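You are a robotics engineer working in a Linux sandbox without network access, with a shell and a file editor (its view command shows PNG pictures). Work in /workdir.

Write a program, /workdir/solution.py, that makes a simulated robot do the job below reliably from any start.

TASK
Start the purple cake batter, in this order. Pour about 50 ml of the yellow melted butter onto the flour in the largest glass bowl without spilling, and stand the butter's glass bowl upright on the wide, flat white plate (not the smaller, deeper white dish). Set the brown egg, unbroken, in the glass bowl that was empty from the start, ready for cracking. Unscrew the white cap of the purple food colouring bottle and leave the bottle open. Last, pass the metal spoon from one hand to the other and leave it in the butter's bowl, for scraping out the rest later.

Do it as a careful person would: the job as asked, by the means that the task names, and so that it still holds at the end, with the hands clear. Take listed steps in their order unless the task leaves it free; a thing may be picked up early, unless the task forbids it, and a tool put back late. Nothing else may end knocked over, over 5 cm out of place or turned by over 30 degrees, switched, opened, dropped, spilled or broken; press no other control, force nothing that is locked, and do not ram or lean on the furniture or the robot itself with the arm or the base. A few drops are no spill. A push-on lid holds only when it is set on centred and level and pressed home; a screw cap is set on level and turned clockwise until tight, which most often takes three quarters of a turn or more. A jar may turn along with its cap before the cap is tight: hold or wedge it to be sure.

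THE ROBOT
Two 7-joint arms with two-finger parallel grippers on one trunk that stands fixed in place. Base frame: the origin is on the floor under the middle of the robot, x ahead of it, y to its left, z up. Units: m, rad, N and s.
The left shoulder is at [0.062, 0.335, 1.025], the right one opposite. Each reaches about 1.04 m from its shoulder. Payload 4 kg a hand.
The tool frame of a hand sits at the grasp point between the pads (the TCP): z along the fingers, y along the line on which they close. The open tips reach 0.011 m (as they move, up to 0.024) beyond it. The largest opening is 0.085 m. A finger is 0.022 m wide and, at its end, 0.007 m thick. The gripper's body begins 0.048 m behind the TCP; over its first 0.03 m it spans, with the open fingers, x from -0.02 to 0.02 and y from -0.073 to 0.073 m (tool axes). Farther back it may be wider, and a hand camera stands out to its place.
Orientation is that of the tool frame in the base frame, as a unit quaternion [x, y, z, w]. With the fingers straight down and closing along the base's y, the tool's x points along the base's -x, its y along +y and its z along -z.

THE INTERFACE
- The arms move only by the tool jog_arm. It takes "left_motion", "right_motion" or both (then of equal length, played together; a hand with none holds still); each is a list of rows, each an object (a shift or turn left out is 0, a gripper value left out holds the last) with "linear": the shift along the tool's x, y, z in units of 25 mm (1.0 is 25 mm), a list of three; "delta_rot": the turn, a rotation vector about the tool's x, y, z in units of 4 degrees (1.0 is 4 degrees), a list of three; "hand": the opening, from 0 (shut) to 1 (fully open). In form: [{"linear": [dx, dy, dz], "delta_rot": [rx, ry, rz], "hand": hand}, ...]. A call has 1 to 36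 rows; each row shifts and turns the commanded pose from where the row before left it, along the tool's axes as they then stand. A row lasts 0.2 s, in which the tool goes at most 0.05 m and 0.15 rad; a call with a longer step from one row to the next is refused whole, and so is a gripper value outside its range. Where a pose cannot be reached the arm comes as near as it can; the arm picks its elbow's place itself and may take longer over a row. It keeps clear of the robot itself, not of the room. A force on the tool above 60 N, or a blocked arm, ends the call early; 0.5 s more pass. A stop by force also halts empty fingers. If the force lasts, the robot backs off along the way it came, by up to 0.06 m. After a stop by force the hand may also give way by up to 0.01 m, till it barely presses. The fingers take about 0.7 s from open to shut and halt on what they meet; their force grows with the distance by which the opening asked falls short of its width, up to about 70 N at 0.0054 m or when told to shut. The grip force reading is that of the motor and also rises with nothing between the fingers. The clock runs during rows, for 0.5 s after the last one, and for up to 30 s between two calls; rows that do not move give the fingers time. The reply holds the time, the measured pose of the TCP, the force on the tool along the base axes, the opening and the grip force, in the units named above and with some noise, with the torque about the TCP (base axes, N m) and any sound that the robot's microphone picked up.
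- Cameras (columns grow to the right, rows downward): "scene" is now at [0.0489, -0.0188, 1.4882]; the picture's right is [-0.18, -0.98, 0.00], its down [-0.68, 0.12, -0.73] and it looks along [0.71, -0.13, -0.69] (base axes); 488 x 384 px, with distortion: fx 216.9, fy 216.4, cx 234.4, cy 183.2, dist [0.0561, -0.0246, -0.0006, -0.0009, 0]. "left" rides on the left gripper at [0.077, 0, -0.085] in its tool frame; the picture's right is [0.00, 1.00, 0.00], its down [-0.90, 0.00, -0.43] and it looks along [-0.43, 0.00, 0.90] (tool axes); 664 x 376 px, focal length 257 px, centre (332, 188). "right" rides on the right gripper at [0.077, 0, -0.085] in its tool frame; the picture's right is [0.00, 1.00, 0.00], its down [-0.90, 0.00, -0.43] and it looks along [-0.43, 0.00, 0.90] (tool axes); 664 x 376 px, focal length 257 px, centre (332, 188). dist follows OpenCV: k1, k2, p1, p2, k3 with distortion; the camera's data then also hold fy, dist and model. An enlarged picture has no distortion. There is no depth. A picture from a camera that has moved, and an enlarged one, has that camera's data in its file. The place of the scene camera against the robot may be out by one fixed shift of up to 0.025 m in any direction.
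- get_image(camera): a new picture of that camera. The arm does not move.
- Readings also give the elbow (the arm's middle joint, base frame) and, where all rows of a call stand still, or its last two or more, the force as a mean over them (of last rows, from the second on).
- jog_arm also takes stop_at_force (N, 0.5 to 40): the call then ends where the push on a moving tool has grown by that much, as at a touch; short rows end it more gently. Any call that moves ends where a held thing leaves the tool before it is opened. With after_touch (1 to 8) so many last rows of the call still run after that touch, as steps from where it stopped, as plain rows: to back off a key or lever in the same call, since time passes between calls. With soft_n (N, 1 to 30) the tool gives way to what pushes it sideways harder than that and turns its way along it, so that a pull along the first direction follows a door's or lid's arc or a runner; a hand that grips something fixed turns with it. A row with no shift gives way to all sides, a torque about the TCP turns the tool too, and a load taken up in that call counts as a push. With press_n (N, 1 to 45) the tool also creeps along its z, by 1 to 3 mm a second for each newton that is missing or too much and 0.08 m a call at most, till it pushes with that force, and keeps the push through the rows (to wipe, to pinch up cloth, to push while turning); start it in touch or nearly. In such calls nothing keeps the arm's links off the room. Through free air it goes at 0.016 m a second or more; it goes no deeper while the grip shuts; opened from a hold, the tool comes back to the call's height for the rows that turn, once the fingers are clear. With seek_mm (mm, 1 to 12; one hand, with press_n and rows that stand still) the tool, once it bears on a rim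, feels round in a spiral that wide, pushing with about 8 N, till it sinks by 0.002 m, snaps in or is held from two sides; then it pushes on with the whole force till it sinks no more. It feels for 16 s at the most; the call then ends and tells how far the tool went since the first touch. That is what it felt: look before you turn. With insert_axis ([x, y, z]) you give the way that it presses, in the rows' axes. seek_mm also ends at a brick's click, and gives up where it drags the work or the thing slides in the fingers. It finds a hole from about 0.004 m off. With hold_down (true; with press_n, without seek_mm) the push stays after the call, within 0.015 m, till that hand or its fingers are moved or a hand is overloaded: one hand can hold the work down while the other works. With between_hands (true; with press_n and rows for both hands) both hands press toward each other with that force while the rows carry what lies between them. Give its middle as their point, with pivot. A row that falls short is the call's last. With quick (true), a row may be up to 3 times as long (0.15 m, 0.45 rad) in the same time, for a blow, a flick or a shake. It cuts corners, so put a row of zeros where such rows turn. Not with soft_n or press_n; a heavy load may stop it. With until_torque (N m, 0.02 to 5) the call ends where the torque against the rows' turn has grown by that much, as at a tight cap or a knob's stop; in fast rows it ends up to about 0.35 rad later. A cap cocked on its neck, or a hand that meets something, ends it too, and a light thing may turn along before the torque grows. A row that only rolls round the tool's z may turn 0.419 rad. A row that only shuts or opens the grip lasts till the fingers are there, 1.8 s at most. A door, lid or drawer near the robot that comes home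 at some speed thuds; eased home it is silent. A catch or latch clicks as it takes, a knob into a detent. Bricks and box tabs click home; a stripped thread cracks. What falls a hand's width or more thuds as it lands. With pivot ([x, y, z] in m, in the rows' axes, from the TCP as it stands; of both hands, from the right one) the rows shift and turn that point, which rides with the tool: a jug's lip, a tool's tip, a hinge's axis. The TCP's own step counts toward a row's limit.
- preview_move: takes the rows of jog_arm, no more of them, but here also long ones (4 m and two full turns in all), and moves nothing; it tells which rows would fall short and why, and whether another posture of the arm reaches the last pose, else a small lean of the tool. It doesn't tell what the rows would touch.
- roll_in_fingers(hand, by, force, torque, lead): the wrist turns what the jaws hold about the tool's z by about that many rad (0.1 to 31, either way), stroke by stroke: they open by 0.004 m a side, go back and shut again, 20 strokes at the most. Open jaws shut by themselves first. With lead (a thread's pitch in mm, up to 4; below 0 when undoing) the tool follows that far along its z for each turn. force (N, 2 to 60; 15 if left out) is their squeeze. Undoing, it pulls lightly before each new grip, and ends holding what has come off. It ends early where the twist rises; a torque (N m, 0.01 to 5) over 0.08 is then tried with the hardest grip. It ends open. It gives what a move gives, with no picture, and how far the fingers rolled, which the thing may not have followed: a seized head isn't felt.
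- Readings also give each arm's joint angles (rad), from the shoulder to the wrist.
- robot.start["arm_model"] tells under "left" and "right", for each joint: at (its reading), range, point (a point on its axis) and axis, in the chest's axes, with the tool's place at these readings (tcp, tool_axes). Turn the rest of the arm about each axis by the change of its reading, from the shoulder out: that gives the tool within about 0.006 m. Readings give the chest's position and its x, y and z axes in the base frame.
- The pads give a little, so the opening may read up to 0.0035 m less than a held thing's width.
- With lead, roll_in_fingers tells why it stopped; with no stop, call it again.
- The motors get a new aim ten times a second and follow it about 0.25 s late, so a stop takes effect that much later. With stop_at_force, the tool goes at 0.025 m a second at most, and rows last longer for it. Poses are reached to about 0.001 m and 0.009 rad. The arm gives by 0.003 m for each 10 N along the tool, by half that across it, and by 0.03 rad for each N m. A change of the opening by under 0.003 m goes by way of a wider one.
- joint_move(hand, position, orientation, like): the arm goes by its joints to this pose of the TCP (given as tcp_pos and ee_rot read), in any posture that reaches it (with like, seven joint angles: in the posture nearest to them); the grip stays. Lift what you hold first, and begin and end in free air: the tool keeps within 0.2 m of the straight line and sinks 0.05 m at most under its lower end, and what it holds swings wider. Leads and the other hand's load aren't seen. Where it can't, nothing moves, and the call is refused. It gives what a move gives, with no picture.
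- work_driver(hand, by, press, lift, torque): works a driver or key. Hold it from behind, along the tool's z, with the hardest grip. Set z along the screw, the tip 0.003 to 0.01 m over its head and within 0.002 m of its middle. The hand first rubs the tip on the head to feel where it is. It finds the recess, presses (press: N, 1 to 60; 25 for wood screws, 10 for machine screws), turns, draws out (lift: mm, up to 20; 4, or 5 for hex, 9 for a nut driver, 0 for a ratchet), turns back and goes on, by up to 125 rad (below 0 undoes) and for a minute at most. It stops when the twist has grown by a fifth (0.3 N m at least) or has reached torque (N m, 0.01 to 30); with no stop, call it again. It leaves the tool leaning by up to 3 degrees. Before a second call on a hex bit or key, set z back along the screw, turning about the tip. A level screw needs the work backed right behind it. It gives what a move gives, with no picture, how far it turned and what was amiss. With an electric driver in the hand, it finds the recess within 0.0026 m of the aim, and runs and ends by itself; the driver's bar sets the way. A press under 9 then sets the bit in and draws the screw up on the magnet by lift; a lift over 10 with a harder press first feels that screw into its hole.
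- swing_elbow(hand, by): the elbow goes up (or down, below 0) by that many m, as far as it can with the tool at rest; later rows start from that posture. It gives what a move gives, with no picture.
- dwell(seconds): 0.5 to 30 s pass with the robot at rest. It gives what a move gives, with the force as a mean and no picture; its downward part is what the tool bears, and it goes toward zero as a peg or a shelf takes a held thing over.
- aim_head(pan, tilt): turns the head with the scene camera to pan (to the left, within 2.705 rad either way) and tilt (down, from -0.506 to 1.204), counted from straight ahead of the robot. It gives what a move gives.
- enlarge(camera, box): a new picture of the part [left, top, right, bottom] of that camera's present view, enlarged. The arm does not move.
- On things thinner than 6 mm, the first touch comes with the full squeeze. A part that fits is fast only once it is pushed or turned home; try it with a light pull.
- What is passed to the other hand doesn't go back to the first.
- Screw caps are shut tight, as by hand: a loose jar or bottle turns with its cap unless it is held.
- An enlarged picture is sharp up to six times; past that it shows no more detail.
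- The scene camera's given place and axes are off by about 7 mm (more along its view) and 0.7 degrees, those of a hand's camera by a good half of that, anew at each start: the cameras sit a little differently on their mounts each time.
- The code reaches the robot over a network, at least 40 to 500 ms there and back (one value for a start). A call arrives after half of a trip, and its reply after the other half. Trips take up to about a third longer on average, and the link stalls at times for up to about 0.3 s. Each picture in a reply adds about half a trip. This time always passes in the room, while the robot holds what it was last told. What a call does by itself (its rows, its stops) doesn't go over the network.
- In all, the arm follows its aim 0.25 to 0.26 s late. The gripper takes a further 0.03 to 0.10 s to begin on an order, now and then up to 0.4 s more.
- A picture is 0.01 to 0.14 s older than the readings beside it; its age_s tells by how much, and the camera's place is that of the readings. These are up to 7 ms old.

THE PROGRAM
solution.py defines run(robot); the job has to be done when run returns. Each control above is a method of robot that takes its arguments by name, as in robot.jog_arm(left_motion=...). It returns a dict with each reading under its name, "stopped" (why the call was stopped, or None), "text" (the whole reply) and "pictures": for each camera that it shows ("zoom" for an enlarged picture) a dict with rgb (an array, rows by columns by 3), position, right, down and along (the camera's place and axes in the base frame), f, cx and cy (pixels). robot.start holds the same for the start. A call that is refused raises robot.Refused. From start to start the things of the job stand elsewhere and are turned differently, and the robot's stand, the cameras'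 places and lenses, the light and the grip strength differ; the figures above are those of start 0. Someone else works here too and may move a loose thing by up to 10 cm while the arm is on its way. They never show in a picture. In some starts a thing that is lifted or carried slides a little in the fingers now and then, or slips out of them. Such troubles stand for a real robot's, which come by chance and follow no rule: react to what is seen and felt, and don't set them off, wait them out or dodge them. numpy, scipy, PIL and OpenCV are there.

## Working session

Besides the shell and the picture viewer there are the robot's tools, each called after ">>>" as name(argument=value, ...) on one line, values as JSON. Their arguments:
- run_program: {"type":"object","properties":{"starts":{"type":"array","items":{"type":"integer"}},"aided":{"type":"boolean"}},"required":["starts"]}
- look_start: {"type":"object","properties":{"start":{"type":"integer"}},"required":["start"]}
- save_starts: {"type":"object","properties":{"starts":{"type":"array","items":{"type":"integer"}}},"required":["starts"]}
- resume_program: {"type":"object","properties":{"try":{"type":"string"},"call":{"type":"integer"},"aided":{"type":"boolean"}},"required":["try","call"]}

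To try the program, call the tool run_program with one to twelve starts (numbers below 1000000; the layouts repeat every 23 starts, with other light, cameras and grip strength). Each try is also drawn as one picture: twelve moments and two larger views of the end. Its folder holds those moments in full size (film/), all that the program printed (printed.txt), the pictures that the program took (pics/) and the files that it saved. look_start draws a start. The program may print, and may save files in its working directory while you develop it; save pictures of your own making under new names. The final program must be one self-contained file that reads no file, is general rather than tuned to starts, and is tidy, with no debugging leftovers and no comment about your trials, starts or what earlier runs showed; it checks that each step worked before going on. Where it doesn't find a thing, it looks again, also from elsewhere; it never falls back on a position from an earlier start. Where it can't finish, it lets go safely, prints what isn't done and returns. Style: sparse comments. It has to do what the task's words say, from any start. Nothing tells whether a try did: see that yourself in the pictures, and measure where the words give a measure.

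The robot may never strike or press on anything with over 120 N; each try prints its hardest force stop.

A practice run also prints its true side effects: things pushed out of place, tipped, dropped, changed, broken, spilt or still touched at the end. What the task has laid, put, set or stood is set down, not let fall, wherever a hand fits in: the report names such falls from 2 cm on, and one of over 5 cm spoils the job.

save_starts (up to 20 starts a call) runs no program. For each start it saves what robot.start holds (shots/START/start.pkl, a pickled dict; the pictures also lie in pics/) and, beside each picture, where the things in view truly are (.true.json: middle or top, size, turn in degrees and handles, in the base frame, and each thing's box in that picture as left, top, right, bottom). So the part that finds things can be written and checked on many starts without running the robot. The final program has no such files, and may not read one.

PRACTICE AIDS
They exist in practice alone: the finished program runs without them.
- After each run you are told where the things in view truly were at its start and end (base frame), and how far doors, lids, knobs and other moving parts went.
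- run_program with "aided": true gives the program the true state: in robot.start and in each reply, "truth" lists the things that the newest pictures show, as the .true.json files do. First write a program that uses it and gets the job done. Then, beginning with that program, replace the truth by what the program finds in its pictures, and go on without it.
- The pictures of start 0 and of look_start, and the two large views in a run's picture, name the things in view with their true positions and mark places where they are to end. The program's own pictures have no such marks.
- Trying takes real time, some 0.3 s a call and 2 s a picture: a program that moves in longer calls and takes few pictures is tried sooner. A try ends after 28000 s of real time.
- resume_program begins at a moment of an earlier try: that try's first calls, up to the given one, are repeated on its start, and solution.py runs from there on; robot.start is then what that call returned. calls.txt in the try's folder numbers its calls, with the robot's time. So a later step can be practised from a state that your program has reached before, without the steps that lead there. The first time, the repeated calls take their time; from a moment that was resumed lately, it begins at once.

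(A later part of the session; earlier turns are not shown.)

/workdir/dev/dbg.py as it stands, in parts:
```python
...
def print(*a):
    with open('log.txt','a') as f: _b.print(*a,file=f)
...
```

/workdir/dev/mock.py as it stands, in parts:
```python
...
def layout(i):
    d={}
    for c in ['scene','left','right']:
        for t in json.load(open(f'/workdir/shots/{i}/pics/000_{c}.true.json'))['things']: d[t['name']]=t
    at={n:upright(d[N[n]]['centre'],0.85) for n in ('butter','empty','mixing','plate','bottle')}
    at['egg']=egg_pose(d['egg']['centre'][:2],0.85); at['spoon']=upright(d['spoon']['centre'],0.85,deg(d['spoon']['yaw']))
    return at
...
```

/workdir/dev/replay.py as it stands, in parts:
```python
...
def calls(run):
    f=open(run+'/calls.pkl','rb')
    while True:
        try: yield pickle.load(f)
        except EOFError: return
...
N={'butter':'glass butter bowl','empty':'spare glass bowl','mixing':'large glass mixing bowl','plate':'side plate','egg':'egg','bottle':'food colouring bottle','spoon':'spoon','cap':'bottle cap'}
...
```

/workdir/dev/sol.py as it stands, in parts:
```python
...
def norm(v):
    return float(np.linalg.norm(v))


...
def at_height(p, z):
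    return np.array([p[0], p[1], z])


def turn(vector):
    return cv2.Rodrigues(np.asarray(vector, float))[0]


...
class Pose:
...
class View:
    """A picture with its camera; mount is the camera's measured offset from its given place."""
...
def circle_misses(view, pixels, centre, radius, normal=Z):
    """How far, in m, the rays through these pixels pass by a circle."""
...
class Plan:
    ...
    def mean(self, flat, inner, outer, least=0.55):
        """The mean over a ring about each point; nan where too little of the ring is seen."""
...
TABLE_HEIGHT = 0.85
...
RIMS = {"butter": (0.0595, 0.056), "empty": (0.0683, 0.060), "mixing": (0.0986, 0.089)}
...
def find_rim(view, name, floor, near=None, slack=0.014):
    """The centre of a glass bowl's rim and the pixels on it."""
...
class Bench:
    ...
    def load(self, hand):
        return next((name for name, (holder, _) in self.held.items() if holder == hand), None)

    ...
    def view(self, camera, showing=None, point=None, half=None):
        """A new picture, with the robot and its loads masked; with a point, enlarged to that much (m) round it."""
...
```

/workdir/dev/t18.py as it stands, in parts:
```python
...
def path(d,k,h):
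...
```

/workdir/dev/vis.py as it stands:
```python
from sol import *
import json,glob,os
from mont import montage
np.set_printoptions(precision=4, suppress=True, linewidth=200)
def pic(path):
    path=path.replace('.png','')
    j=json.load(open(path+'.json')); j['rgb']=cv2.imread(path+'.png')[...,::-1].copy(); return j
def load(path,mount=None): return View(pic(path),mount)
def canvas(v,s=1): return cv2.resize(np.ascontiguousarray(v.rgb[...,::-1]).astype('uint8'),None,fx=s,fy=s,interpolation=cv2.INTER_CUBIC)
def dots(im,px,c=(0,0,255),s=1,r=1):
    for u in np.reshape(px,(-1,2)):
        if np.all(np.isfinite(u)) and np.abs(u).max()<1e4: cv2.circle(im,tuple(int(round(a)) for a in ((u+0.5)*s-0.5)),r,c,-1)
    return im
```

```bash
cd /workdir/dev; python3 - <<'E'
import json,glob,collections,pickle
c=collections.Counter()
for f in glob.glob('../shots/*/pics/000_scene.true.json'):
    for t in json.load(open(f))['things']:
        if t['name']=='glass butter bowl': c[round(t['centre'][2],4)]+=1
print(c)
for f in sorted(glob.glob('../runs/*/state_pour_butter.pkl')):
    s=pickle.load(open(f,'rb')); print(f.split('/')[2],round(s['table']*1000-850,1),{k:[round(1000*x,1) for x in v[0]] for k,v in s['mounts'].items()})
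E
```

```text
Counter({0.878: 23})
009_start1 -0.4 {'left': [1.4, 2.1, -1.5], 'right': [-0.7, -1.2, 11.2], 'scene': [1.6, -4.0, -1.2]}
009_start2 0.4 {'left': [-1.2, 1.5, 2.2], 'right': [2.2, 3.1, -2.0], 'scene': [6.7, 5.0, 29.3]}
009_start3 1.4 {'left': [-2.0, 0.2, -1.2], 'right': [-0.2, 2.6, 5.3], 'scene': [5.8, 8.0, 9.4]}
010_start1 -0.3 {'left': [1.6, 2.9, -1.3], 'right': [-1.0, -1.3, 11.1], 'scene': [1.6, -4.0, -1.1]}
010_start10 -0.2 {'left': [1.2, 1.5, -3.3], 'right': [-2.8, -0.7, 2.5], 'scene': [-13.1, 6.8, -2.1]}
010_start11 0.3 {'left': [2.5, 1.8, 1.6], 'right': [-1.6, 2.3, 10.5], 'scene': [-13.5, 18.3, 5.4]}
010_start2 0.5 {'left': [-0.9, 1.4, 2.0], 'right': [2.1, 2.5, -2.3], 'scene': [6.2, 5.1, 28.9]}
010_start23 -0.3 {'left': [4.9, -0.2, 3.2], 'right': [1.1, 1.4, 2.2], 'scene': [-11.5, 4.9, 8.3]}
010_start26 -0.5 {'left': [1.8, -2.1, -6.4], 'right': [-1.6, 6.7, -0.8], 'scene': [-11.3, -0.8, 13.5]}
010_start4 0.1 {'left': [2.3, -1.4, -0.9], 'right': [2.0, -0.6, 1.6], 'scene': [-1.1, -5.0, 25.7]}
010_start5 0.2 {'left': [-0.0, -0.4, 1.1], 'right': [-3.8, 0.4, 0.5], 'scene': [-5.0, 3.2, 8.5]}
010_start6 0.2 {'left': [-1.6, -2.0, 7.6], 'right': [-0.7, 1.9, -2.6], 'scene': [-3.7, 13.2, 3.5]}
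010_start7 -0.1 {'left': [-1.9, 2.2, -2.3], 'right': [-4.0, -1.8, 0.1], 'scene': [-13.1, -3.1, 23.3]}
010_start8 -1.0 {'left': [-1.1, 0.4, -7.6], 'right': [-0.8, 3.2, -0.2], 'scene': [-14.1, -0.0, 16.0]}
010_start9 -0.1 {'left': [3.5, 1.2, -1.6], 'right': [1.8, -1.0, 7.6], 'scene': [-5.7, -6.1, 14.8]}
012_start115010 -0.5 {'left': [-2.0, 0.9, -2.5], 'right': [-7.6, -2.6, -8.7], 'scene': [5.8, 24.3, 8.8]}
012_start1153 0.5 {'left': [5.3, 0.8, 8.7], 'right': [-1.4, 0.8, 0.1], 'scene': [-5.8, 20.0, 14.9]}
012_start230011 -0.0 {'left': [6.0, 1.2, -5.4], 'right': [-2.6, -1.2, 2.4], 'scene': [5.7, 11.3, 10.6]}
012_start23008 0.5 {'left': [-0.7, 0.7, -2.9], 'right': [1.3, 1.7, 6.3], 'scene': [7.3, 8.0, 4.1]}
012_start2304 0.1 {'left': [-3.0, -0.5, -1.1], 'right': [0.4, 1.0, 11.5], 'scene': [5.9, 0.9, 8.9]}
012_start460 -0.4 {'left': [0.0, 7.6, -3.3], 'right': [-0.8, -4.1, -0.2], 'scene': [-17.7, -3.4, 3.1]}
012_start46009 0.2 {'left': [4.2, -1.1, -1.5], 'right': [-4.0, 1.7, -5.6], 'scene': [7.8, 5.9, 5.0]}
012_start4605 -0.5 {'left': [-0.4, -0.1, -6.5], 'right': [-3.3, 3.0, -6.3], 'scene': [7.2, 14.4, 4.7]}
012_start6906 0.9 {'left': [-2.7, 2.2, 0.2], 'right': [-1.2, 3.5, 7.7], 'scene': [1.6, 18.6, 1.7]}
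012_start691 0.2 {'left': [-0.4, 3.7, 1.4], 'right': [2.6, -2.2, 1.9], 'scene': [-10.1, 14.1, 18.2]}
012_start9207 0.4 {'left': [1.4, 3.6, 8.2], 'right': [-2.0, 0.3, 0.7], 'scene': [0.0, 6.9, 13.4]}
012_start922 0.8 {'left': [-0.6, 1.1, 3.3], 'right': [1.2, 1.8, 5.4], 'scene': [6.9, 9.2, -7.1]}
013_start120 -0.1 {'left': [0.3, 0.1, 4.1], 'right': [0.5, 1.6, -2.2], 'scene': [-12.1, 3.8, 2.0]}
013_start46 -0.3 {'left': [0.9, 3.7, -0.6], 'right': [-2.1, 1.9, 2.5], 'scene': [-11.8, 10.2, 6.8]}
013_start70 0.2 {'left': [5.1, -0.5, -0.6], 'right': [-0.6, -0.4, 0.2], 'scene': [-7.5, -2.8, 3.8]}
013_start95 0.5 {'left': [-2.7, -1.2, -3.5], 'right': [-2.8, 2.2, -2.7], 'scene': [4.2, 10.9, 9.7]}
014_start120 0.1 {'left': [0.5, -0.2, 3.8], 'right': [0.5, 1.4, -2.3], 'scene': [-13.3, 4.2, 2.0]}
014_start140 -0.2 {'left': [-2.1, 1.5, -4.7], 'right': [-6.8, 3.6, 0.7], 'scene': [-5.5, 15.1, 18.3]}
014_start168 0.1 {'left': [-1.6, -4.0, 2.2], 'right': [-5.5, 2.6, 0.2], 'scene': [-19.9, 4.8, 23.5]}
014_start193 1.4 {'left': [2.1, 2.6, 1.2], 'right': [-1.1, 1.8, 3.8], 'scene': [10.8, 9.4, 3.7]}
014_start217 0.1 {'left': [0.2, 0.9, -2.5], 'right': [-3.3, 0.6, 9.2], 'scene': [-0.5, -2.3, 12.4]}
014_start70 0.3 {'left': [5.3, -0.2, -0.6], 'right': [-0.7, 0.7, 0.3], 'scene': [-7.5, -3.3, 3.4]}
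015_start168 0.2 {'left': [-1.4, -4.0, 2.3], 'right': [-5.1, 2.1, 0.2], 'scene': [-20.5, 5.3, 24.0]}
015_start193 0.6 {'left': [2.0, 1.2, 1.6], 'right': [-1.1, 1.1, 4.3], 'scene': [11.4, 9.3, 3.9]}
015_start253 -0.2 {'left': [-0.8, 1.4, -2.2], 'right': [-2.8, 0.0, -1.2], 'scene': [-13.1, 2.5, 6.1]}
015_start279 0.3 {'left': [3.8, -5.1, -0.3], 'right': [0.8, -4.9, -0.3], 'scene': [-16.5, -2.0, 19.9]}
015_start303 -0.1 {'left': [4.0, -0.9, -0.2], 'right': [-2.8, 1.1, -8.3], 'scene': [4.1, 8.8, 19.9]}
015_start328 0.3 {'left': [1.0, -1.1, 6.1], 'right': [2.0, -2.1, -1.6], 'scene': [-10.2, 4.4, 20.6]}
015_start353 -0.5 {'left': [0.3, -0.6, -10.8], 'right': [-3.4, 1.9, -0.7], 'scene': [-8.6, 10.3, 10.7]}
015_start379 0.0 {'left': [1.9, -1.0, 3.3], 'right': [2.0, 0.8, 1.9], 'scene': [1.3, -1.0, -5.3]}
016_start1771 -0.2 {'left': [0.7, -0.1, -1.9], 'right': [-2.3, 3.1, -2.1], 'scene': [1.1, -0.4, 11.7]}
016_start1772 0.0 {'left': [-0.1, -1.3, 0.7], 'right': [1.8, -0.2, 3.6], 'scene': [10.6, 9.4, 16.9]}
016_start1773 0.2 {'left': [1.6, -1.7, 0.2], 'right': [-2.2, -3.0, 1.8], 'scene': [4.9, -1.8, 21.6]}
016_start1774 1.1 {'left': [0.1, 0.7, -1.8], 'right': [-0.2, 0.6, -4.5], 'scene': [12.8, 15.0, 11.8]}
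016_start1775 0.0 {'left': [-1.4, -2.5, -6.3], 'right': [2.5, 1.1, -0.3], 'scene': [-3.9, 15.0, 7.5]}
016_start1776 -0.4 {'left': [-0.1, 2.2, -1.4], 'right': [1.8, 0.0, -4.2], 'scene': [14.4, 16.5, 12.9]}
016_start1777 1.5 {'left': [1.7, 3.3, -0.7], 'right': [-2.8, -1.3, 0.8], 'scene': [3.5, 6.9, 4.9]}
016_start1778 -0.1 {'left': [-4.1, 1.2, 2.9], 'right': [-2.1, -0.4, -4.3], 'scene': [-14.9, 3.8, 12.1]}
016_start1779 0.0 {'left': [0.8, -0.1, -5.1], 'right': [1.1, -3.4, 0.2], 'scene': [-7.6, 13.9, -1.7]}
016_start1780 0.4 {'left': [0.1, -0.2, 8.6], 'right': [-1.5, 2.3, 10.0], 'scene': [-10.7, 11.6, 9.8]}
016_start1781 0.1 {'left': [0.4, 1.6, 7.3], 'right': [0.4, -5.5, -2.7], 'scene': [3.4, -0.3, 28.8]}
016_start1782 0.2 {'left': [1.1, -2.9, 6.3], 'right': [-3.3, 3.9, 1.7], 'scene': [2.5, 2.1, 16.1]}
019_start13 0.3 {'left': [0.8, 0.7, 1.2], 'right': [-1.8, -1.3, 2.9], 'scene': [8.5, 0.3, 28.4]}
019_start15 -2.6 {'left': [-1.0, -0.6, 7.8], 'right': [2.0, -0.9, 2.4], 'scene': [-16.0, 14.4, 14.5]}
019_start17 0.2 {'left': [4.3, -2.8, 9.2], 'right': [1.5, 3.1, -1.1], 'scene': [4.9, 4.6, 13.8]}
019_start19 -0.0 {'left': [1.7, -0.1, 0.3], 'right': [-1.4, 5.6, 1.8], 'scene': [7.8, 2.6, 19.6]}
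019_start20 0.3 {'left': [-3.8, -0.9, 5.6], 'right': [-4.4, -0.1, 1.3], 'scene': [1.7, 3.2, -6.3]}
```

```bash
cd /workdir/dev; cat > t21.py <<'E'
from t20 import *
import pickle
def sightings(run):
    files=[f for f in sorted(glob.glob(run+'/pics/*.png')) if not os.path.basename(f).startswith('000_')]
    zs=[f for f in files if 'zoom' in f][:6]; hs=[f for f in files if f.endswith(('left.png','right.png'))][:6]
    def rims(views, slack, near=None):
        found = [(view, name, find_rim(view, name, 0.85, near and near[name], slack)) for view in views for name in near or RIMS]
        return [(view, name, *rim) for view, name, rim in found if rim]
    def places(sightings):
        return {name: centre for _, name, centre, _ in sorted(sightings, key=lambda s: len(s[3]))}
    before=places(rims([View(pic(f),None,'scene') for f in zs[:3]],0.04))
    S=[]
    for f in hs: S+=rims([View(pic(f),None,'left' if 'left' in f else 'right')],0.016,before)
    S+=rims([View(pic(f),None,'scene') for f in zs[3:]],0.04)
    return [({k:(v if k!='rgb' else v[:2,:2]) for k,v in view.picture.items()},view.name,n,c,p) for view,n,c,p in S]
if __name__=='__main__':
    os.makedirs('sight',exist_ok=True)
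    for r in sys.argv[1:]:
        pickle.dump(sightings(r),open('sight/'+os.path.basename(r)+'.pkl','wb'))
E
nproc; ls -d ../runs/01[2-79]_start* | wc -l; time (ls -d ../runs/01[2-79]_start* | OMP_NUM_THREADS=1 xargs -P 2 -n 8 python3 t21.py); ls sight | wc -l
```

```text
2
58
58
real	7m5.998s
user	12m29.703s
sys	0m18.849s
```

```bash
cd /workdir/dev; cat > t22.py <<'E'
from replay import *
import pickle,sys
def calibrate2(sightings,sig):
    cameras = sorted({view.name for view, *_ in sightings})
    bowls = sorted({bowl for _, bowl, *_ in sightings})
    places = [np.mean([c[:2] for _, b, c, _ in sightings if b == bowl], 0) for bowl in bowls]
    spread = np.concatenate([[0.02] * 3 + [0.012] * 3 if c == "scene" else [0.004] * 3 + [0.007] * 3 for c in cameras])
    def unpack(x):
        mounts = {c: Pose(m[:3], turn(m[3:])) for c, m in zip(cameras, x[1:1 + len(spread)].reshape(-1, 6))}
        return x[0], mounts, dict(zip(bowls, x[1 + len(spread):].reshape(-1, 2)))
    def misses(x):
        height, mounts, centres = unpack(x)
        found = []
        for view, bowl, _, pixels in sightings:
            view.mount = mounts[view.name]
            radius, rise = RIMS[bowl]
            found.append(circle_misses(view, pixels[::2], at_height(centres[bowl], height + rise), radius) / 0.0006)
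        return np.concatenate(found + [x[1:1 + len(spread)] / spread, [(height - TABLE_HEIGHT) / sig]])
    start = np.concatenate([[TABLE_HEIGHT], 0 * spread, *places])
    fit=least_squares(misses, start, loss="soft_l1", x_scale="jac", max_nfev=60)
    k=0; rms=[]
    for v,b,_,p in sightings:
        n=len(p[::2]); rms.append(v.name[0]+b[0]+'%.1f'%(0.6*np.sqrt(np.mean(fit.fun[k:k+n]**2)))); k+=n
    return (*unpack(fit.x),rms)
for f in sorted(glob.glob('sight/*.pkl')):
    run='../runs/'+os.path.basename(f)[:-4]
    S=[(View(p,None,c),n,ce,px) for p,c,n,ce,px in pickle.load(open(f,'rb'))]
    T={}
    if os.path.exists(run+'/calls.pkl'):
        for i,(n,a,r) in enumerate(calls(run)):
            if i>36: break
            for t in r.get('truth',[]): T[t['name']]=t
    out=os.path.basename(run)
    for sig in (0.001,0.0002):
        h,m,c,rms=calibrate2(S,sig)
        out+=' | %.1f '%(1000*h-850)+' '.join('%.1f'%(1000*norm(c[b]-T[N[b]]['centre'][:2])) for b in c if N[b] in T)
    print(out,' '.join(r for r in rms if float(r[2:])>0.45),''.join(v.name[0] for v,*_ in S))
E
python3 t22.py
```

```text
012_start115010 | -0.5  | -0.0  rb0.5 lllrrrrrssssss
012_start1153 | 0.7  | 0.0   lllllrrrrrsssss
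012_start230011 | -0.0  | -0.0   lllrrrrrsssss
012_start23008 | 1.2  | 0.0  lm0.5 lb0.5 llllllrrrrrsssssss
012_start2304 | -0.3  | -0.0  rm0.7 rm1.0 se0.6 sb0.8 se221.4 sm1.0 sb0.8 sm1.0 lllrrrrrssssss
012_start460 | -0.4  | -0.0  sm0.5 sm0.5 llllrrrrsssss
012_start46009 | 0.3  | 0.0  lm0.5 rb0.5 llllrrrrssssss
012_start4605 | -0.5  | -0.0  sm0.5 lllrrrrssssss
012_start6906 | -1.8  | -0.0  rb0.5 se0.5 sb0.6 se213.9 sm0.7 sb0.6 sm0.9 llllrrrrrssssss
012_start691 | 0.2  | 0.0   llllrrrrssssss
012_start9207 | 0.5  | 0.0  lm0.5 llllrrrrrssssss
012_start922 | 1.4  | 0.0  lm0.5 rm0.5 llllrrrrrsssssss
013_start120 | -0.1 4.0 0.8 1.0 | -0.0 4.0 0.8 1.0 sm0.6 lllrrrrssssss
013_start46 | -0.3 13.0 0.9 0.0 | -0.0 13.0 1.0 0.1 sm0.5 sm0.5 llllrrrrsssss
013_start70 | 0.2 15.4 1.2 1.2 | 0.0 15.3 1.2 1.3  llllrrrrssssss
013_start95 | 1.8 5.5 0.5 0.2 | 0.0 4.7 1.1 0.9 lm0.8 lllllrrrrrssssss
014_start120 | 1.8 6.1 1.2 0.9 | 0.0 5.3 0.5 1.0 rm0.6 se0.6 sm1.2 sb0.7 se233.2 sm0.9 sb0.7 sm0.8 lllrrrrsssssss
014_start140 | -0.2 6.0 0.8 0.7 | -0.0 6.1 0.9 0.6  lllrrrrrssssss
014_start168 | 0.1 4.1 1.4 0.9 | 0.0 4.1 1.4 0.9 lm0.5 rb0.5 sm0.5 llllrrrrrssssss
014_start193 | 1.0 3.1 0.6 0.8 | 0.0 2.7 0.9 1.2 rm0.5 sm0.5 llllrrrrrssssss
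014_start217 | 0.1 3.7 1.1 0.7 | 0.0 3.6 1.1 0.7 rb0.5 rm0.5 lllrrrrrssssss
014_start70 | 0.3 3.7 1.1 1.1 | 0.0 3.6 1.2 1.1  llllrrrrssssss
015_start168 | 0.2 4.2 1.2 0.8 | 0.0 4.1 1.2 0.9 lm0.5 rm0.5 rb0.5 rm0.5 llllrrrrrssssss
015_start193 | 0.6 3.9 0.7 1.1 | 0.0 3.7 0.8 1.3 rm0.7 sm0.5 lllrrrrrssssss
015_start253 | -0.2 3.2 0.6 0.7 | -0.0 3.3 0.7 0.7 lm0.5 llllrrrrsssss
015_start279 | 0.4 6.2 0.3 0.1 | 0.0 6.1 0.3 0.3  lllllrrrrrssssss
015_start303 | -0.1 4.1 0.8 1.6 | -0.0 4.1 0.8 1.6 sm0.5 lllrrrrssssss
015_start328 | -15.1 2.4 6.4 7.2 | -0.1 4.1 0.7 1.1 rm0.5 sm0.7 se218.5 sm0.6 sm0.6 lllrrrrrsssssss
015_start353 | -0.5 4.0 1.0 0.4 | -0.0 4.2 1.2 0.4 lm0.5 llllllrrrrrsssssss
015_start379 | 0.8 2.9 55.3 5.6 | 0.0 2.6 55.2 5.6 le13.9 le3.9 rb1.3 rm1.3 rb0.6 rm1.7 rb0.5 se5.9 sb2.1 se181.9 sm4.5 sb3.0 sm4.5 lllrrrrrssssss
016_start1771 | -0.2 3.5 1.2 1.7 | -0.0 3.6 1.1 1.6 lm0.5 llllrrrrssssss
016_start1772 | 0.0 4.1 1.0 1.0 | 0.0 4.0 1.0 1.0  llllrrrrssss
016_start1773 | 0.2 6.4 0.9 0.7 | 0.0 6.3 0.9 0.8 sm0.5 lllrrrrrsssssss
016_start1774 | 2.0 6.2 0.8 0.3 | 0.0 5.4 1.3 1.1 lm0.7 rm0.5 lllllrrrrrssssss
016_start1775 | 0.1 2.8 1.1 1.0 | 0.0 2.7 1.1 1.0 rb0.5 llllrrrrrssssss
016_start1776 | -0.4 3.4 1.4 1.6 | -0.0 3.5 1.2 1.4  lllrrrrssss
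016_start1777 | -1.4 2.7 2.1 2.1 | -0.0 3.3 1.6 1.5 rb0.5 sm0.8 sb0.5 se216.1 sm0.7 sb0.5 sm0.7 llllrrrrrsssssss
016_start1778 | 0.1 5.3 0.7 0.8 | 0.0 5.3 0.7 0.8 lm0.6 rm0.5 llllrrrrrssssss
016_start1779 | 0.1 0.8 0.9 0.9 | 0.0 0.8 0.9 0.9 lm0.5 lm0.5 sm0.5 llllllrrrrrsssssss
016_start1780 | 0.4 7.2 1.3 1.2 | 0.0 7.0 1.2 1.3 sm0.5 lllrrrrssssss
016_start1781 | 0.1 4.9 1.0 0.4 | 0.0 4.8 1.0 0.4 rm0.5 lllrrrrrsssss
016_start1782 | 2.1 8.3 0.2 0.5 | 0.0 7.5 0.9 1.3 rm0.6 rm0.5 se0.6 sb1.2 se221.9 sm1.0 sb1.0 sm1.1 lllrrrrrssssss
017_start12 | 0.5  | 0.0  lm0.6 rb0.5 llllrrrrssssss
017_start13 | 0.6  | 0.0  rb0.6 rm0.5 sm0.5 lllrrrrrsssss
017_start14 | 0.3  | 0.0  lm0.8 sm0.5 sm0.5 llllrrrrssssss
017_start15 | -7.8  | -0.1  rm0.7 re0.5 rm0.6 sm0.6 lllrrrrrrsssss
017_start16 | 0.1  | 0.0  lm1.5 sm0.5 lllllrrrrsssss
017_start17 | 0.2  | 0.0   lllrrrrssss
017_start18 | -0.2  | -0.0  rm0.6 rm0.5 sm0.5 llllrrrrrssssss
017_start19 | -0.0  | -0.0  rb0.5 llllrrrrssssss
017_start20 | 0.4  | 0.0  rm0.7 lllllrrrrrsssssss
017_start21 | 1.4  | 0.0  lm0.5 lllllrrrrrssssss
017_start22 | 0.9  | 0.0  lm0.5 lm0.7 rb0.5 lllllrrrrssssss
019_start13 | 0.3 4.5 1.9 1.9 | 0.0 4.4 2.0 2.0 rm0.5 sm0.5 lllrrrrsssss
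019_start15 | -2.7 4.1 0.9 1.0 | -0.1 5.2 0.7 0.6 rm0.5 re0.5 rm0.6 sm0.6 llllrrrrrrsssss
019_start17 | 0.2 5.6 1.0 0.8 | 0.0 5.5 1.0 0.9  lllrrrrssss
019_start19 | -0.0 3.4 0.9 1.4 | -0.0 3.4 0.9 1.4  llllrrrrssssss
019_start20 | 0.4 3.4 0.6 1.5 | 0.0 3.2 0.8 1.7 lm0.5 rm0.7 lllllrrrrrsssssss
```

```bash
cd /workdir; cat > solution.py <<'E'
def run(robot):
    print(robot.start["text"])
E
```

```text
(no output)
```

>>> resume_program(try="017_start13", call=110)

```text
start 13: the program ran to its end; ended at 206 s after 0 calls; force stops 0; side effects: dye purple is still touched; dye purple/cap is still touched; picture: runs/022_start13/film.png
truly, at the start (base frame, m): glass butter bowl middle [0.793, -0.258, 0.878], turned -97.0 degrees; large glass mixing bowl middle [0.826, -0.041, 0.895], turned -7.0 degrees; side plate middle [0.52, -0.369, 0.86], turned -171.0 degrees; egg middle [0.43, 0.336, 0.878], turned 32.0 degrees; spare glass bowl middle [0.67, 0.386, 0.88], turned 76.0 degrees; food colouring bottle middle [0.601, 0.035, 0.898], turned 58.0 degrees; spoon middle [0.44, 0.001, 0.859], turned 159.0 degrees; bottle cap middle [0.601, 0.035, 0.941], turned 58.0 degrees
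truly, at the end (base frame, m): glass butter bowl middle [0.52, -0.369, 0.885], turned -98.0 degrees; large glass mixing bowl middle [0.826, -0.041, 0.895], turned -7.0 degrees; side plate middle [0.52, -0.369, 0.86], turned -171.0 degrees; egg middle [0.657, 0.357, 0.878], turned 17.0 degrees; spare glass bowl middle [0.67, 0.385, 0.88], turned 76.0 degrees; food colouring bottle middle [0.6, 0.035, 0.898], turned 58.0 degrees; spoon middle [0.44, 0.001, 0.859], turned 159.0 degrees; bottle cap middle [0.599, 0.035, 0.943], turned 158.0 degrees; glass sugar bowl middle [0.836, 0.153, 0.872], turned -90.0 degrees; kitchen timer dial middle [1.025, -0.035, 0.898], turned to 0.0 degrees (shut 0.0, open 355.0)
truly, parts that move: kitchen scale tare button slides from 0 (shut) to 2 (open) mm: -0 at the start, -0 to -0 on the way, -0 at the end; kitchen timer dial turns from 0 (shut) to 355 (open) degrees: 0 at the start, 0 to 0 on the way, 0 at the end; fast button slides from 0 (shut) to 3 (open) mm: -0 at the start, -0 to -0 on the way, -0 at the end
time_s: 205.9
left_tcp_pos: [0.6005, 0.0352, 0.9626]
left_ee_rot: [0.967, -0.256, 0.003, 0.0]
left_contact_force: [1.1, -1.1, 11.1]
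left_torque: [0.09, 0.04, -0.01]
left_opening: 0.0237
left_grip_force: 65.0
left_joint angles: [0.288, 0.864, -0.557, 0.895, 0.419, 1.466, -0.199]
left_elbow: [0.3631, 0.2467, 1.2982]
right_tcp_pos: [0.6014, 0.0248, 0.903]
right_ee_rot: [0.498, 0.596, 0.403, -0.484]
right_contact_force: [-1.3, 1.7, -0.1]
right_torque: [-0.04, -0.14, 0.03]
right_opening: 0.0319
right_grip_force: 64.6
right_joint angles: [-0.332, 1.419, -1.033, 1.216, -0.407, 0.958, 1.958]
right_elbow: [0.4526, -0.4738, 1.0983]
left joints allow a turn about the tool's z of: [3.491, -3.142]
chest position: [-0.0003, -0.0, 1.0248]
chest axes: [[1.0, 0.0, 0.0002], [0.0, 1.0, 0.0], [-0.0002, 0.0, 1.0]]
head pan, tilt: [0.002, 0.848]
```

```bash
cd /workdir; grep -n "open_bottle" -A200 runs/019_start17/log.txt | cut -c1-230 | head -90
```

```text
81:=== open_bottle t=172.7 call 94 03:46:13
82-  t=172.7 pic95 note bottle scene True at [ 0.6952 -0.0458  0.8982] yaw 0 tilt 0.0 ERR [1.2 0.2 0.2] true [0.694, -0.046, 0.898] yaw 84.0 tilt 0
83-[96 grip] t=173.9 left p=[0.3995, 0.6792, 1.1503] q=[-0.876, 0.279, -0.003, 1.22, -0.113, 1.459, 0.574] F=[0.5, 1.0, -0.2] T=[0.0, 0.02, 0.0] open=0.0703 gf=0.1 stop=None
84-  t=173.9 pic97 note bottle scene True at [ 0.6951 -0.0459  0.8982] yaw 0 tilt 0.0 ERR [1.1 0.1 0.2] true [0.694, -0.046, 0.898] yaw 84.0 tilt 0
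85-PLAN left 24 7 0.37 1
86-  t=179.6 pic99 note bottle left True at [ 0.695  -0.0479  0.8982] yaw 0 tilt 0.0 ERR [ 1.  -1.9  0.2] true [0.694, -0.046, 0.898] yaw 84.0 tilt 0
87-TAKE bottle 0.1 True 0.0021 0.0
88-  t=181.2 pic101 note bottle left True at [ 0.6948 -0.0469  0.8982] yaw 0 tilt 0.0 ERR [ 0.8 -0.9  0.2] true [0.694, -0.046, 0.898] yaw 84.0 tilt 0
89-TAKE bottle 0.06 True 0.001 0.0
90-[103 jog] t=185.5 left p=[0.693, -0.039, 0.9032] q=[-0.243, 1.225, -0.74, 1.494, -1.506, 0.607, 2.683] F=[-0.1, 0.3, -0.6] T=[0.01, 0.0, 0.01] open=0.0703 gf=0.1 stop=None
91-  t=185.5 pic104 note bottle left True at [ 0.6949 -0.0477  0.8982] yaw 0 tilt 0.0 ERR [ 0.9 -1.7  0.2] true [0.694, -0.046, 0.898] yaw 84.0 tilt 0
92-[105 grip] t=187.1 left p=[0.6929, -0.0388, 0.9034] q=[-0.243, 1.225, -0.74, 1.494, -1.506, 0.607, 2.683] F=[-0.8, -0.2, 1.1] T=[0.02, 0.0, -0.01] open=0.0324 gf=53.3 stop=None
93-Trying to open the bottle: the bottle slipped out
94-=== recover t=187.9 call 106 03:46:50
95-[107 grip] t=189.1 left p=[0.6927, -0.038, 0.9091] q=[-0.246, 1.213, -0.74, 1.497, -1.503, 0.607, 2.67] F=[0.4, -0.2, 0.0] T=[0.01, 0.05, -0.02] open=0.0581 gf=0.1 stop=None
96-[109 grip] t=192.2 right p=[0.3992, -0.6806, 1.1482] q=[1.468, -0.719, 1.435, 1.255, 0.777, 1.674, -0.08] F=[-0.5, -0.3, 0.7] T=[0.01, -0.02, -0.02] open=0.06 gf=0.0 stop=None
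97:=== open_bottle t=192.2 call 109 03:46:59
98-PLAN left 1 1 0.34 3
99-  t=198.6 pic112 note bottle scene True at [ 0.6954 -0.0445  0.8982] yaw 0 tilt 0.0 ERR [1.4 0.5 0.2] true [0.694, -0.045, 0.898] yaw 86.0 tilt 0
100-  t=198.6 pic114 note bottle scene True at [ 0.6953 -0.0444  0.8982] yaw 0 tilt 0.0 ERR [1.3 0.6 0.2] true [0.694, -0.045, 0.898] yaw 86.0 tilt 0
101-[115 grip] t=200.4 left p=[0.4014, 0.6794, 1.1503] q=[-0.869, 0.283, 0.0, 1.213, -0.11, 1.463, 0.571] F=[0.0, 0.1, 0.7] T=[0.02, 0.03, 0.02] open=0.0698 gf=0.0 stop=None
102-  t=200.4 pic116 note bottle scene True at [ 0.6953 -0.0444  0.8982] yaw 0 tilt 0.0 ERR [1.3 0.6 0.2] true [0.694, -0.045, 0.898] yaw 86.0 tilt 0
103-PLAN left 24 7 0.65 1
104-  t=206.5 pic119 note bottle left True at [ 0.695  -0.0462  0.8982] yaw 0 tilt 0.0 ERR [ 1.  -1.2  0.2] true [0.694, -0.045, 0.898] yaw 86.0 tilt 0
105-TAKE bottle 0.1 True 0.0018 0.0
106-  t=208.3 pic121 note bottle left True at [ 0.6946 -0.0453  0.8982] yaw 0 tilt 0.0 ERR [ 0.6 -0.3  0.2] true [0.694, -0.045, 0.898] yaw 86.0 tilt 0
107-TAKE bottle 0.06 True 0.001 0.0
108-[123 jog] t=212.6 left p=[0.691, -0.0348, 0.9037] q=[-0.255, 1.22, -0.747, 1.508, -1.508, 0.597, 2.693] F=[0.8, 0.9, 0.1] T=[0.02, -0.01, 0.02] open=0.0698 gf=0.0 stop=None
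109-  t=212.6 pic124 note bottle left True at [ 0.695  -0.046   0.8982] yaw 0 tilt 0.0 ERR [ 1.  -1.   0.2] true [0.694, -0.045, 0.898] yaw 86.0 tilt 0
110-[125 grip] t=214.4 left p=[0.6914, -0.0345, 0.904] q=[-0.255, 1.22, -0.747, 1.508, -1.508, 0.597, 2.691] F=[-0.3, -0.5, 0.7] T=[0.02, 0.01, 0.0] open=0.0327 gf=54.8 stop=None
111-PLAN left 5 4 2.07 4
112-[129 grip] t=224.4 right p=[0.3992, -0.6806, 1.1482] q=[1.468, -0.719, 1.435, 1.255, 0.777, 1.672, -0.08] F=[-0.7, 0.0, -0.2] T=[-0.01, 0.01, 0.02] open=0.04 gf=0.0 stop=None
113-PLAN right 12 12 0.61 swing
114-[132 jog] t=237.2 right p=[0.641, -0.104, 0.9569] q=[0.384, 0.838, 0.04, 0.86, -0.03, 1.449, -2.447] F=[0.1, -0.3, 0.1] T=[0.0, 0.01, 0.01] open=0.04 gf=0.2 stop=None
115-[133 grip] t=238.4 right p=[0.6399, -0.1033, 0.9572] q=[0.386, 0.829, 0.04, 0.876, -0.03, 1.435, -2.449] F=[-1.8, 2.2, 0.1] T=[0.05, 0.09, 0.02] open=0.0232 gf=54.6 stop=None
116-[135 grip] t=243.4 right p=[0.6409, -0.1018, 0.9597] q=[0.251, 0.857, -0.319, 0.85, 0.236, 1.461, -0.846] F=[0.3, -0.4, 0.0] T=[0.0, 0.01, -0.01] open=0.0378 gf=0.1 stop=None
117-[137 grip] t=248.2 right p=[0.6402, -0.1021, 0.961] q=[0.387, 0.834, 0.04, 0.855, -0.03, 1.456, -2.449] F=[-1.2, 0.5, -0.3] T=[0.0, 0.02, 0.02] open=0.0233 gf=54.2 stop=None
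118-[139 jog] t=254.1 right p=[0.6404, -0.1017, 0.9664] q=[0.258, 0.85, -0.312, 0.841, 0.236, 1.473, -0.84] F=[0.1, 0.4, -1.3] T=[0.05, -0.06, 0.01] open=0.0233 gf=54.8 stop=stopped in row 6 (right hand): the force on the tool cha
119-[140 grip] t=255.1 right p=[0.6404, -0.1016, 0.9662] q=[0.264, 0.853, -0.309, 0.836, 0.241, 1.48, -0.843] F=[-0.3, -1.0, -0.2] T=[0.0, 0.0, -0.01] open=0.0381 gf=0.0 stop=None
120-[142 grip] t=259.9 right p=[0.6407, -0.1012, 0.9603] q=[0.398, 0.834, 0.072, 0.857, -0.059, 1.452, -2.433] F=[-0.6, 0.5, -0.5] T=[0.02, 0.03, -0.03] open=0.0232 gf=54.3 stop=None
121-[144 jog] t=265.6 right p=[0.6413, -0.1029, 0.9742] q=[0.272, 0.848, -0.283, 0.813, 0.218, 1.501, -0.829] F=[0.4, 0.0, -0.8] T=[-0.02, 0.03, 0.02] open=0.0232 gf=54.8 stop=None
122-=== lay_cap t=266.8 call 145 03:49:10
123-PLAN right 32 32 inf None
124-Trying to open the bottle: the right hand finds no way
125-=== recover t=266.8 call 145 03:49:10
126-[146 grip] t=268.1 left p=[0.6358, -0.0917, 0.9089] q=[-0.37, 1.597, -1.389, 1.662, -0.288, -0.077, 1.887] F=[-0.3, 0.2, -0.2] T=[-0.02, 0.0, 0.01] open=0.0581 gf=0.1 stop=None
127:=== open_bottle t=269.9 call 147 03:49:14
128-=== lay_cap t=269.9 call 147 03:49:14
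129-PLAN right 32 32 inf None
130-Trying to open the bottle: the right hand finds no way
131-=== recover t=269.9 call 147 03:49:14
132-[148 grip] t=271.2 left p=[0.6136, -0.0276, 0.924] q=[-0.534, 1.552, -1.381, 1.798, -0.272, -0.044, 1.859] F=[0.3, 0.8, 0.4] T=[0.0, -0.01, -0.01] open=0.0831 gf=0.1 stop=None
133:=== open_bottle t=273.0 call 149 03:49:18
134-=== lay_cap t=273.0 call 149 03:49:18
135-PLAN right 32 32 6.24 3
136-PUT cap 0.0015016453553371183 0.003105504927490299
137-[151 jog] t=278.3 right p=[0.6092, 0.0041, 0.8869] q=[0.38, 0.974, -0.443, 0.881, 0.365, 1.344, -0.178] F=[-0.5, 0.0, -0.3] T=[0.0, 0.01, -0.01] open=0.0232 gf=54.2 stop=None
138-[152 jog] t=280.7 right p=[0.6093, 0.0044, 0.8743] q=[0.379, 0.986, -0.438, 0.901, 0.367, 1.316, -0.182] F=[-0.8, 0.2, 0.0] T=[0.02, 0.02, -0.03] open=0.0232 gf=54.6 stop=stopped in row 9 (right hand): the force on the tool ch
139-TOUCH True -0.00038012462400460745 stopped in row 9 (right hand): the force on the tool changed by as much as was asked; the commanded pose now lies on the row's line, as far along as the tool got
140-[153 grip] t=281.7 right p=[0.6092, 0.0046, 0.8744] q=[0.386, 0.99, -0.435, 0.89, 0.37, 1.326, -0.183] F=[-0.6, -0.5, 0.7] T=[0.0, 0.0, 0.04] open=0.0448 gf=0.1 stop=None
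141-PLAN left 1 1 2.14 1
142-PLAN right 1 1 2.52 1
143-  t=294.1 pic158 note bottle scene True at [ 0.6372 -0.1019  0.8982] yaw 0 tilt 0.0 ERR [-0.8  0.1  0.2] true [0.638, -0.102, 0.898] yaw 88.0 tilt 0
144-=== pass_spoon t=294.1 call 159 03:49:43
145-[160 grip] t=295.7 left p=[0.3995, 0.6788, 1.1496] q=[-1.353, 0.361, -0.745, 1.201, 0.161, 1.464, 0.372] F=[0.4, 0.4, -0.3] T=[0.0, 0.02, -0.01] open=0.0354 gf=0.1 stop=None
146-  t=295.7 pic161 note spoon scene True at [0.4572 0.0749 0.8592] yaw 123 tilt 0.0 ERR [0.2 1.9 0.2] true [0.457, 0.073, 0.859] yaw 124.0 tilt 0
147-PLAN left 12 7 0.63 1
148-  t=301.3 pic164 note spoon left True at [0.4556 0.0751 0.8592] yaw 124 tilt 0.0 ERR [-1.4  2.1  0.2] true [0.457, 0.073, 0.859] yaw 124.0 tilt 0
149-TAKE spoon 0.12 True 0.0018 0.024
150-  t=303.2 pic166 note spoon left True at [0.4557 0.0752 0.8592] yaw 124 tilt 0.0 ERR [-1.3  2.2  0.2] true [0.457, 0.073, 0.859] yaw 124.0 tilt 0
151-TAKE spoon 0.06 True 0.0002 0.004
152-[168 jog] t=307.8 left p=[0.4494, 0.0829, 0.8766] q=[0.007, 0.735, -0.909, 1.696, 0.658, 1.038, -0.164] F=[0.3, 0.1, 0.2] T=[-0.02, 0.01, 0.02] open=0.0354 gf=0.0 stop=None
153-  t=307.8 pic169 note spoon left True at [0.4546 0.0767 0.8592] yaw 124 tilt 0.0 ERR [-2.4  3.7  0.2] true [0.457, 0.073, 0.859] yaw 124.0 tilt 0
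154-[170 grip] t=309.4 left p=[0.4495, 0.083, 0.8769] q=[0.007, 0.735, -0.909, 1.696, 0.658, 1.038, -0.162] F=[0.4, -0.5, 0.2] T=[0.01, 0.0, 0.0] open=0.0064 gf=53.5 stop=None
155-[172 grip] t=311.7 right p=[0.402, -0.6803, 1.1519] q=[-0.955, 0.291, -0.113, 1.199, -0.087, 1.468, 0.553] F=[0.3, 0.6, -1.1] T=[0.02, 0.04, -0.04] open=0.0448 gf=0.0 stop=None
156-PLAN left 24 5 0.69 3
157-[174 grip] t=315.8 right p=[0.402, -0.6803, 1.152] q=[-0.955, 0.291, -0.113, 1.199, -0.087, 1.468, 0.553] F=[-0.7, -0.6, -0.7] T=[0.0, 0.0, 0.02] open=0.0448 gf=0.2 stop=None
158-  t=315.8 pic175 note spoon scene True at [0.4405 0.0041 0.9374] yaw 90 tilt 23.8 ERR [ 0.5  3.1 -1.6] true [0.44, 0.001, 0.939] yaw 90.0 tilt 25
159-PLAN right 2 2 0.06 1
160-  t=320.1 pic177 note spoon scene True at [0.4405 0.0042 0.9374] yaw 90 tilt 24.0 ERR [ 0.5  2.2 -1.6] true [0.44, 0.002, 0.939] yaw 90.0 tilt 25
161-TAKE spoon 0.1 True 0.0002 0.002
162-  t=321.8 pic179 note spoon scene True at [0.4406 0.001  0.9379] yaw 90 tilt 24.1 ERR [ 0.6 -0.  -1.1] true [0.44, 0.001, 0.939] yaw 90.0 tilt 25
163-TAKE spoon 0.06 True 0.0033 0.002
164-[181 jog] t=326.2 right p=[0.4403, -0.0715, 0.966] q=[-0.506, 0.78, -0.588, 2.061, -1.185, 0.951, 1.04] F=[0.6, 0.9, 0.0] T=[0.0, 0.02, 0.01] open=0.0448 gf=0.0 stop=None
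165-  t=326.2 pic182 note spoon scene True at [0.4405 0.0043 0.9372] yaw 90 tilt 23.3 ERR [ 0.5  3.3 -1.8] true [0.44, 0.001, 0.939] yaw 90.0 tilt 25
166-[183 grip] t=328.1 right p=[0.4405, -0.0722, 0.9652] q=[-0.499, 0.768, -0.583, 2.058, -1.175, 0.946, 1.025] F=[0.7, -1.6, 0.6] T=[-0.72, -0.04, 0.03] open=0.004 gf=50.5 stop=None
167-[184 grip] t=330.2 left p=[0.4401, 0.0216, 0.9529] q=[-0.325, 0.794, -1.318, 1.749, 0.599, 0.873, 0.476] F=[0.8, 0.0, 0.4] T=[0.01, -0.03, 0.01] open=0.0347 gf=0.1 stop=None
168-PLAN left 1 1 0.0 1
169-=== leave_spoon t=336.1 call 186 03:50:51
170-  t=336.1 pic187 note spoon scene True at [0.4418 0.0079 0.9407] yaw 87 tilt 22.5 ERR [ 1.8  4.9 -3.3] true [0.44, 0.003, 0.944] yaw 90.0 tilt 21
```

```bash
cd /workdir/dev; cp -r src src_v5; python3 build.py e0.py >/dev/null; cat build.py; time (for i in 12 13 14 15 16 17 18 19 20 21 22; do echo $i; done | OMP_NUM_THREADS=1 xargs -P 2 -L 1 python3 mock.py); python3 - <<'E'
from mock import *
for i in range(23):
    at=layout(i); s={'l':np.array([0.062,0.335]),'r':np.array([0.062,-0.335])}
    h='l' if at['butter'].p[1]>0 else 'r'; t='l' if at['bottle'].p[1]>0 else 'r'; e='l' if at['empty'].p[1]>0 else 'r'
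    print(i,h,'butter %.2f mixing %.2f plate %.2f'%tuple(norm(at[n].p[:2]-s[h]) for n in('butter','mixing','plate')),'| bottle',t,'%.2f'%norm(at['bottle'].p[:2]-s[t]),at['bottle'].p[:2],'| egg',e,'%.2f %.2f'%tuple(norm(at[n].p[:2]-s[e]) for n in('egg','empty')),'spoon',at['spoon'].p[:2])
E
```

```text
import sys,glob
parts=sorted(glob.glob('/workdir/dev/src/*.py'))
exp=sys.argv[1] if len(sys.argv)>1 else None
full=''.join(open(p).read() for p in parts)
open('/workdir/dev/sol.py','w').write(full)
if exp: s=full+'\n\n'+open('/workdir/dev/dbg.py').read()+'\n\n'+open(exp).read()
else: s=''.join(l for l in full.splitlines(True) if not l.rstrip().endswith('# DEBUG'))
open('/workdir/solution.py','w').write(s)
compile(s,'solution.py','exec')
print('built',len(s.splitlines()),'lines')
13 None sim 248 cpu 4 swings 2 near 0.169 ('left', 101) r0.0 r0.47 r0.25 r0.0 r0.05 l0.0 l0.06 l0.12 r0.56 l-1.29 l4.32 l0.5 r0.05 l0.63 l0.69 r0.0 l0.0 r0.19 r0.09 []
12 None sim 250 cpu 4 swings 2 near 0.174 ('left', 20) r0.0 r0.51 r0.65 r0.0 r0.05 l0.0 l0.06 l0.21 l2.9 r-2.53 r4.76 r0.29 l0.42 l0.63 l0.69 r0.0 l0.0 r0.19 r0.1 []
14 None sim 252 cpu 5 swings 2 near 0.155 ('left', 101) r0.0 r0.5 r0.27 r0.0 r0.05 l0.0 l0.06 l0.13 l0.4 r-3.05 r4.32 r0.5 l0.15 l0.77 l1.1 r0.0 l0.0 r0.19 r0.47 []
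15 None sim 258 cpu 5 swings 2 near 0.166 ('left', 220) r0.0 r0.59 r0.24 r0.0 r0.05 l0.0 l0.06 l0.11 r0.59 l-1.34 l4.32 l0.1 r0.05 l0.0 l1.04 r0.0 l0.0 r0.19 r0.25 []
16 None sim 250 cpu 5 swings 2 near 0.139 ('left', 102) r0.0 r0.53 r0.26 r0.0 r0.05 l0.0 l0.06 l0.5 l0.29 r-1.82 r4.36 r1.09 l0.05 l0.0 l0.69 r0.0 l0.0 r0.19 r0.05 []
17 None sim 262 cpu 5 swings 2 near 0.135 ('left', 144) r0.0 r0.72 r0.29 r0.34 r0.07 l0.0 l0.06 l0.15 l0.36 l1.12 r-3.0 rinf rinf r8.57 l2.06 r3.62S l0.63 l0.69 r0.0 l0.0 r0.24 r0.49 ['Trying to open the bottle: the right hand finds no way', 'Trying to open the bottle: the right hand finds no way']
19 None sim 89 cpu 1 swings 2 near 0.177 ('right', 81) r0.15 r0.26 rinf rinf ['Trying to pour the butter: the right hand finds no way', 'Trying to pour the butter: the right hand did not arrive: it fell short', 'Trying to pour the butter: the right hand did not arrive: it fell short', 'Trying to pour the butter: the right hand did not arrive: it fell short', 'The right hand could not be cleared: the right hand finds no way', "Not done: pour the butter; stand its bowl on the plate; set the egg in the empty bowl; open the bottle; pass the spoon; leave the spoon in the butter's bowl"]
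18 None sim 247 cpu 5 swings 1 near 0.154 ('left', 189) r0.0 r0.44 r0.27 r0.0 r0.05 l0.0 l0.06 l0.16 l0.61 r-2.97 r4.36 r0.5 l0.05 l0.0 l0.69 r0.0 l0.0 r0.34 r0.18 []
20 None sim 246 cpu 5 swings 1 near 0.161 ('left', 191) r0.0 r0.42 r0.66 r0.0 r0.05 l0.0 l0.06 l0.22 r2.25 l-2.36 l5.24 l0.5 r0.05 l0.0 l0.69 r0.0 l0.0 r0.19 r0.05 []
21 None sim 255 cpu 4 swings 2 near 0.127 ('left', 199) r0.0 r0.43 r0.27 r0.0 r0.05 l0.64 l0.22 l0.05 l0.56 r-2.82 r4.32 r0.39 l0.05 l0.0 l1.04 r0.0 l0.0 r0.32 r0.05 []
22 None sim 254 cpu 4 swings 1 near 0.138 ('right', 181) r0.3 r0.36 r0.66 r0.0 r0.05 l0.25 l0.07 l0.3 l0.71 r-2.91 r4.32 r0.05 l0.05 l0.0 l1.04 r0.0 l0.0 r0.32 r0.05 []
0 r butter 0.66 mixing 0.80 plate 0.43 | bottle l 0.55 [0.543 0.071] | egg l 0.50 0.63 spoon [ 0.42  -0.106]
1 r butter 0.67 mixing 0.81 plate 0.45 | bottle l 0.65 [0.649 0.06 ] | egg l 0.49 0.69 spoon [ 0.419 -0.093]
2 r butter 0.72 mixing 0.83 plate 0.44 | bottle r 0.61 [ 0.62  -0.079] | egg l 0.50 0.60 spoon [0.475 0.197]
3 r butter 0.69 mixing 0.81 plate 0.41 | bottle l 0.55 [0.566 0.116] | egg l 0.56 0.61 spoon [ 0.434 -0.051]
4 r butter 0.63 mixing 0.71 plate 0.38 | bottle r 0.55 [ 0.574 -0.13 ] | egg l 0.38 0.55 spoon [ 0.479 -0.022]
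5 r butter 0.73 mixing 0.81 plate 0.41 | bottle r 0.61 [ 0.663 -0.237] | egg l 0.38 0.56 spoon [ 0.57  -0.027]
6 r butter 0.62 mixing 0.73 plate 0.38 | bottle r 0.53 [ 0.476 -0.007] | egg l 0.49 0.51 spoon [0.402 0.008]
7 r butter 0.74 mixing 0.83 plate 0.50 | bottle l 0.64 [0.642 0.073] | egg l 0.46 0.62 spoon [ 0.523 -0.016]
8 r butter 0.64 mixing 0.77 plate 0.36 | bottle r 0.45 [ 0.39 -0.03] | egg l 0.37 0.54 spoon [0.408 0.133]
9 r butter 0.65 mixing 0.78 plate 0.38 | bottle l 0.66 [0.648 0.029] | egg l 0.62 0.63 spoon [ 0.426 -0.053]
10 r butter 0.71 mixing 0.77 plate 0.41 | bottle r 0.61 [ 0.656 -0.212] | egg l 0.42 0.62 spoon [0.546 0.013]
11 r butter 0.65 mixing 0.80 plate 0.46 | bottle r 0.61 [ 0.642 -0.132] | egg l 0.41 0.57 spoon [ 0.561 -0.002]
12 r butter 0.69 mixing 0.75 plate 0.45 | bottle r 0.56 [ 0.541 -0.041] | egg l 0.42 0.61 spoon [0.437 0.123]
13 r butter 0.74 mixing 0.82 plate 0.46 | bottle l 0.62 [0.601 0.035] | egg l 0.37 0.61 spoon [0.44  0.001]
14 r butter 0.69 mixing 0.82 plate 0.41 | bottle r 0.62 [ 0.653 -0.151] | egg l 0.51 0.56 spoon [0.545 0.055]
15 r butter 0.75 mixing 0.86 plate 0.47 | bottle l 0.56 [0.576 0.114] | egg l 0.66 0.65 spoon [ 0.541 -0.055]
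16 r butter 0.73 mixing 0.84 plate 0.46 | bottle r 0.59 [ 0.593 -0.081] | egg l 0.39 0.62 spoon [0.452 0.242]
17 r butter 0.74 mixing 0.88 plate 0.48 | bottle r 0.69 [ 0.694 -0.046] | egg l 0.39 0.66 spoon [0.457 0.073]
18 r butter 0.64 mixing 0.80 plate 0.38 | bottle r 0.41 [ 0.458 -0.23 ] | egg l 0.53 0.70 spoon [0.56  0.066]
19 r butter 0.78 mixing 0.69 plate 0.44 | bottle r 0.65 [ 0.713 -0.341] | egg l 0.40 0.59 spoon [0.464 0.072]
20 r butter 0.72 mixing 0.73 plate 0.48 | bottle l 0.55 [0.539 0.053] | egg l 0.40 0.61 spoon [ 0.401 -0.073]
21 r butter 0.65 mixing 0.77 plate 0.39 | bottle r 0.45 [ 0.448 -0.1  ] | egg l 0.32 0.58 spoon [0.331 0.069]
22 r butter 0.68 mixing 0.73 plate 0.44 | bottle r 0.45 [ 0.433 -0.08 ] | egg l 0.34 0.62 spoon [0.52  0.069]
real	0m25.924s
user	0m49.239s
sys	0m0.667s
```

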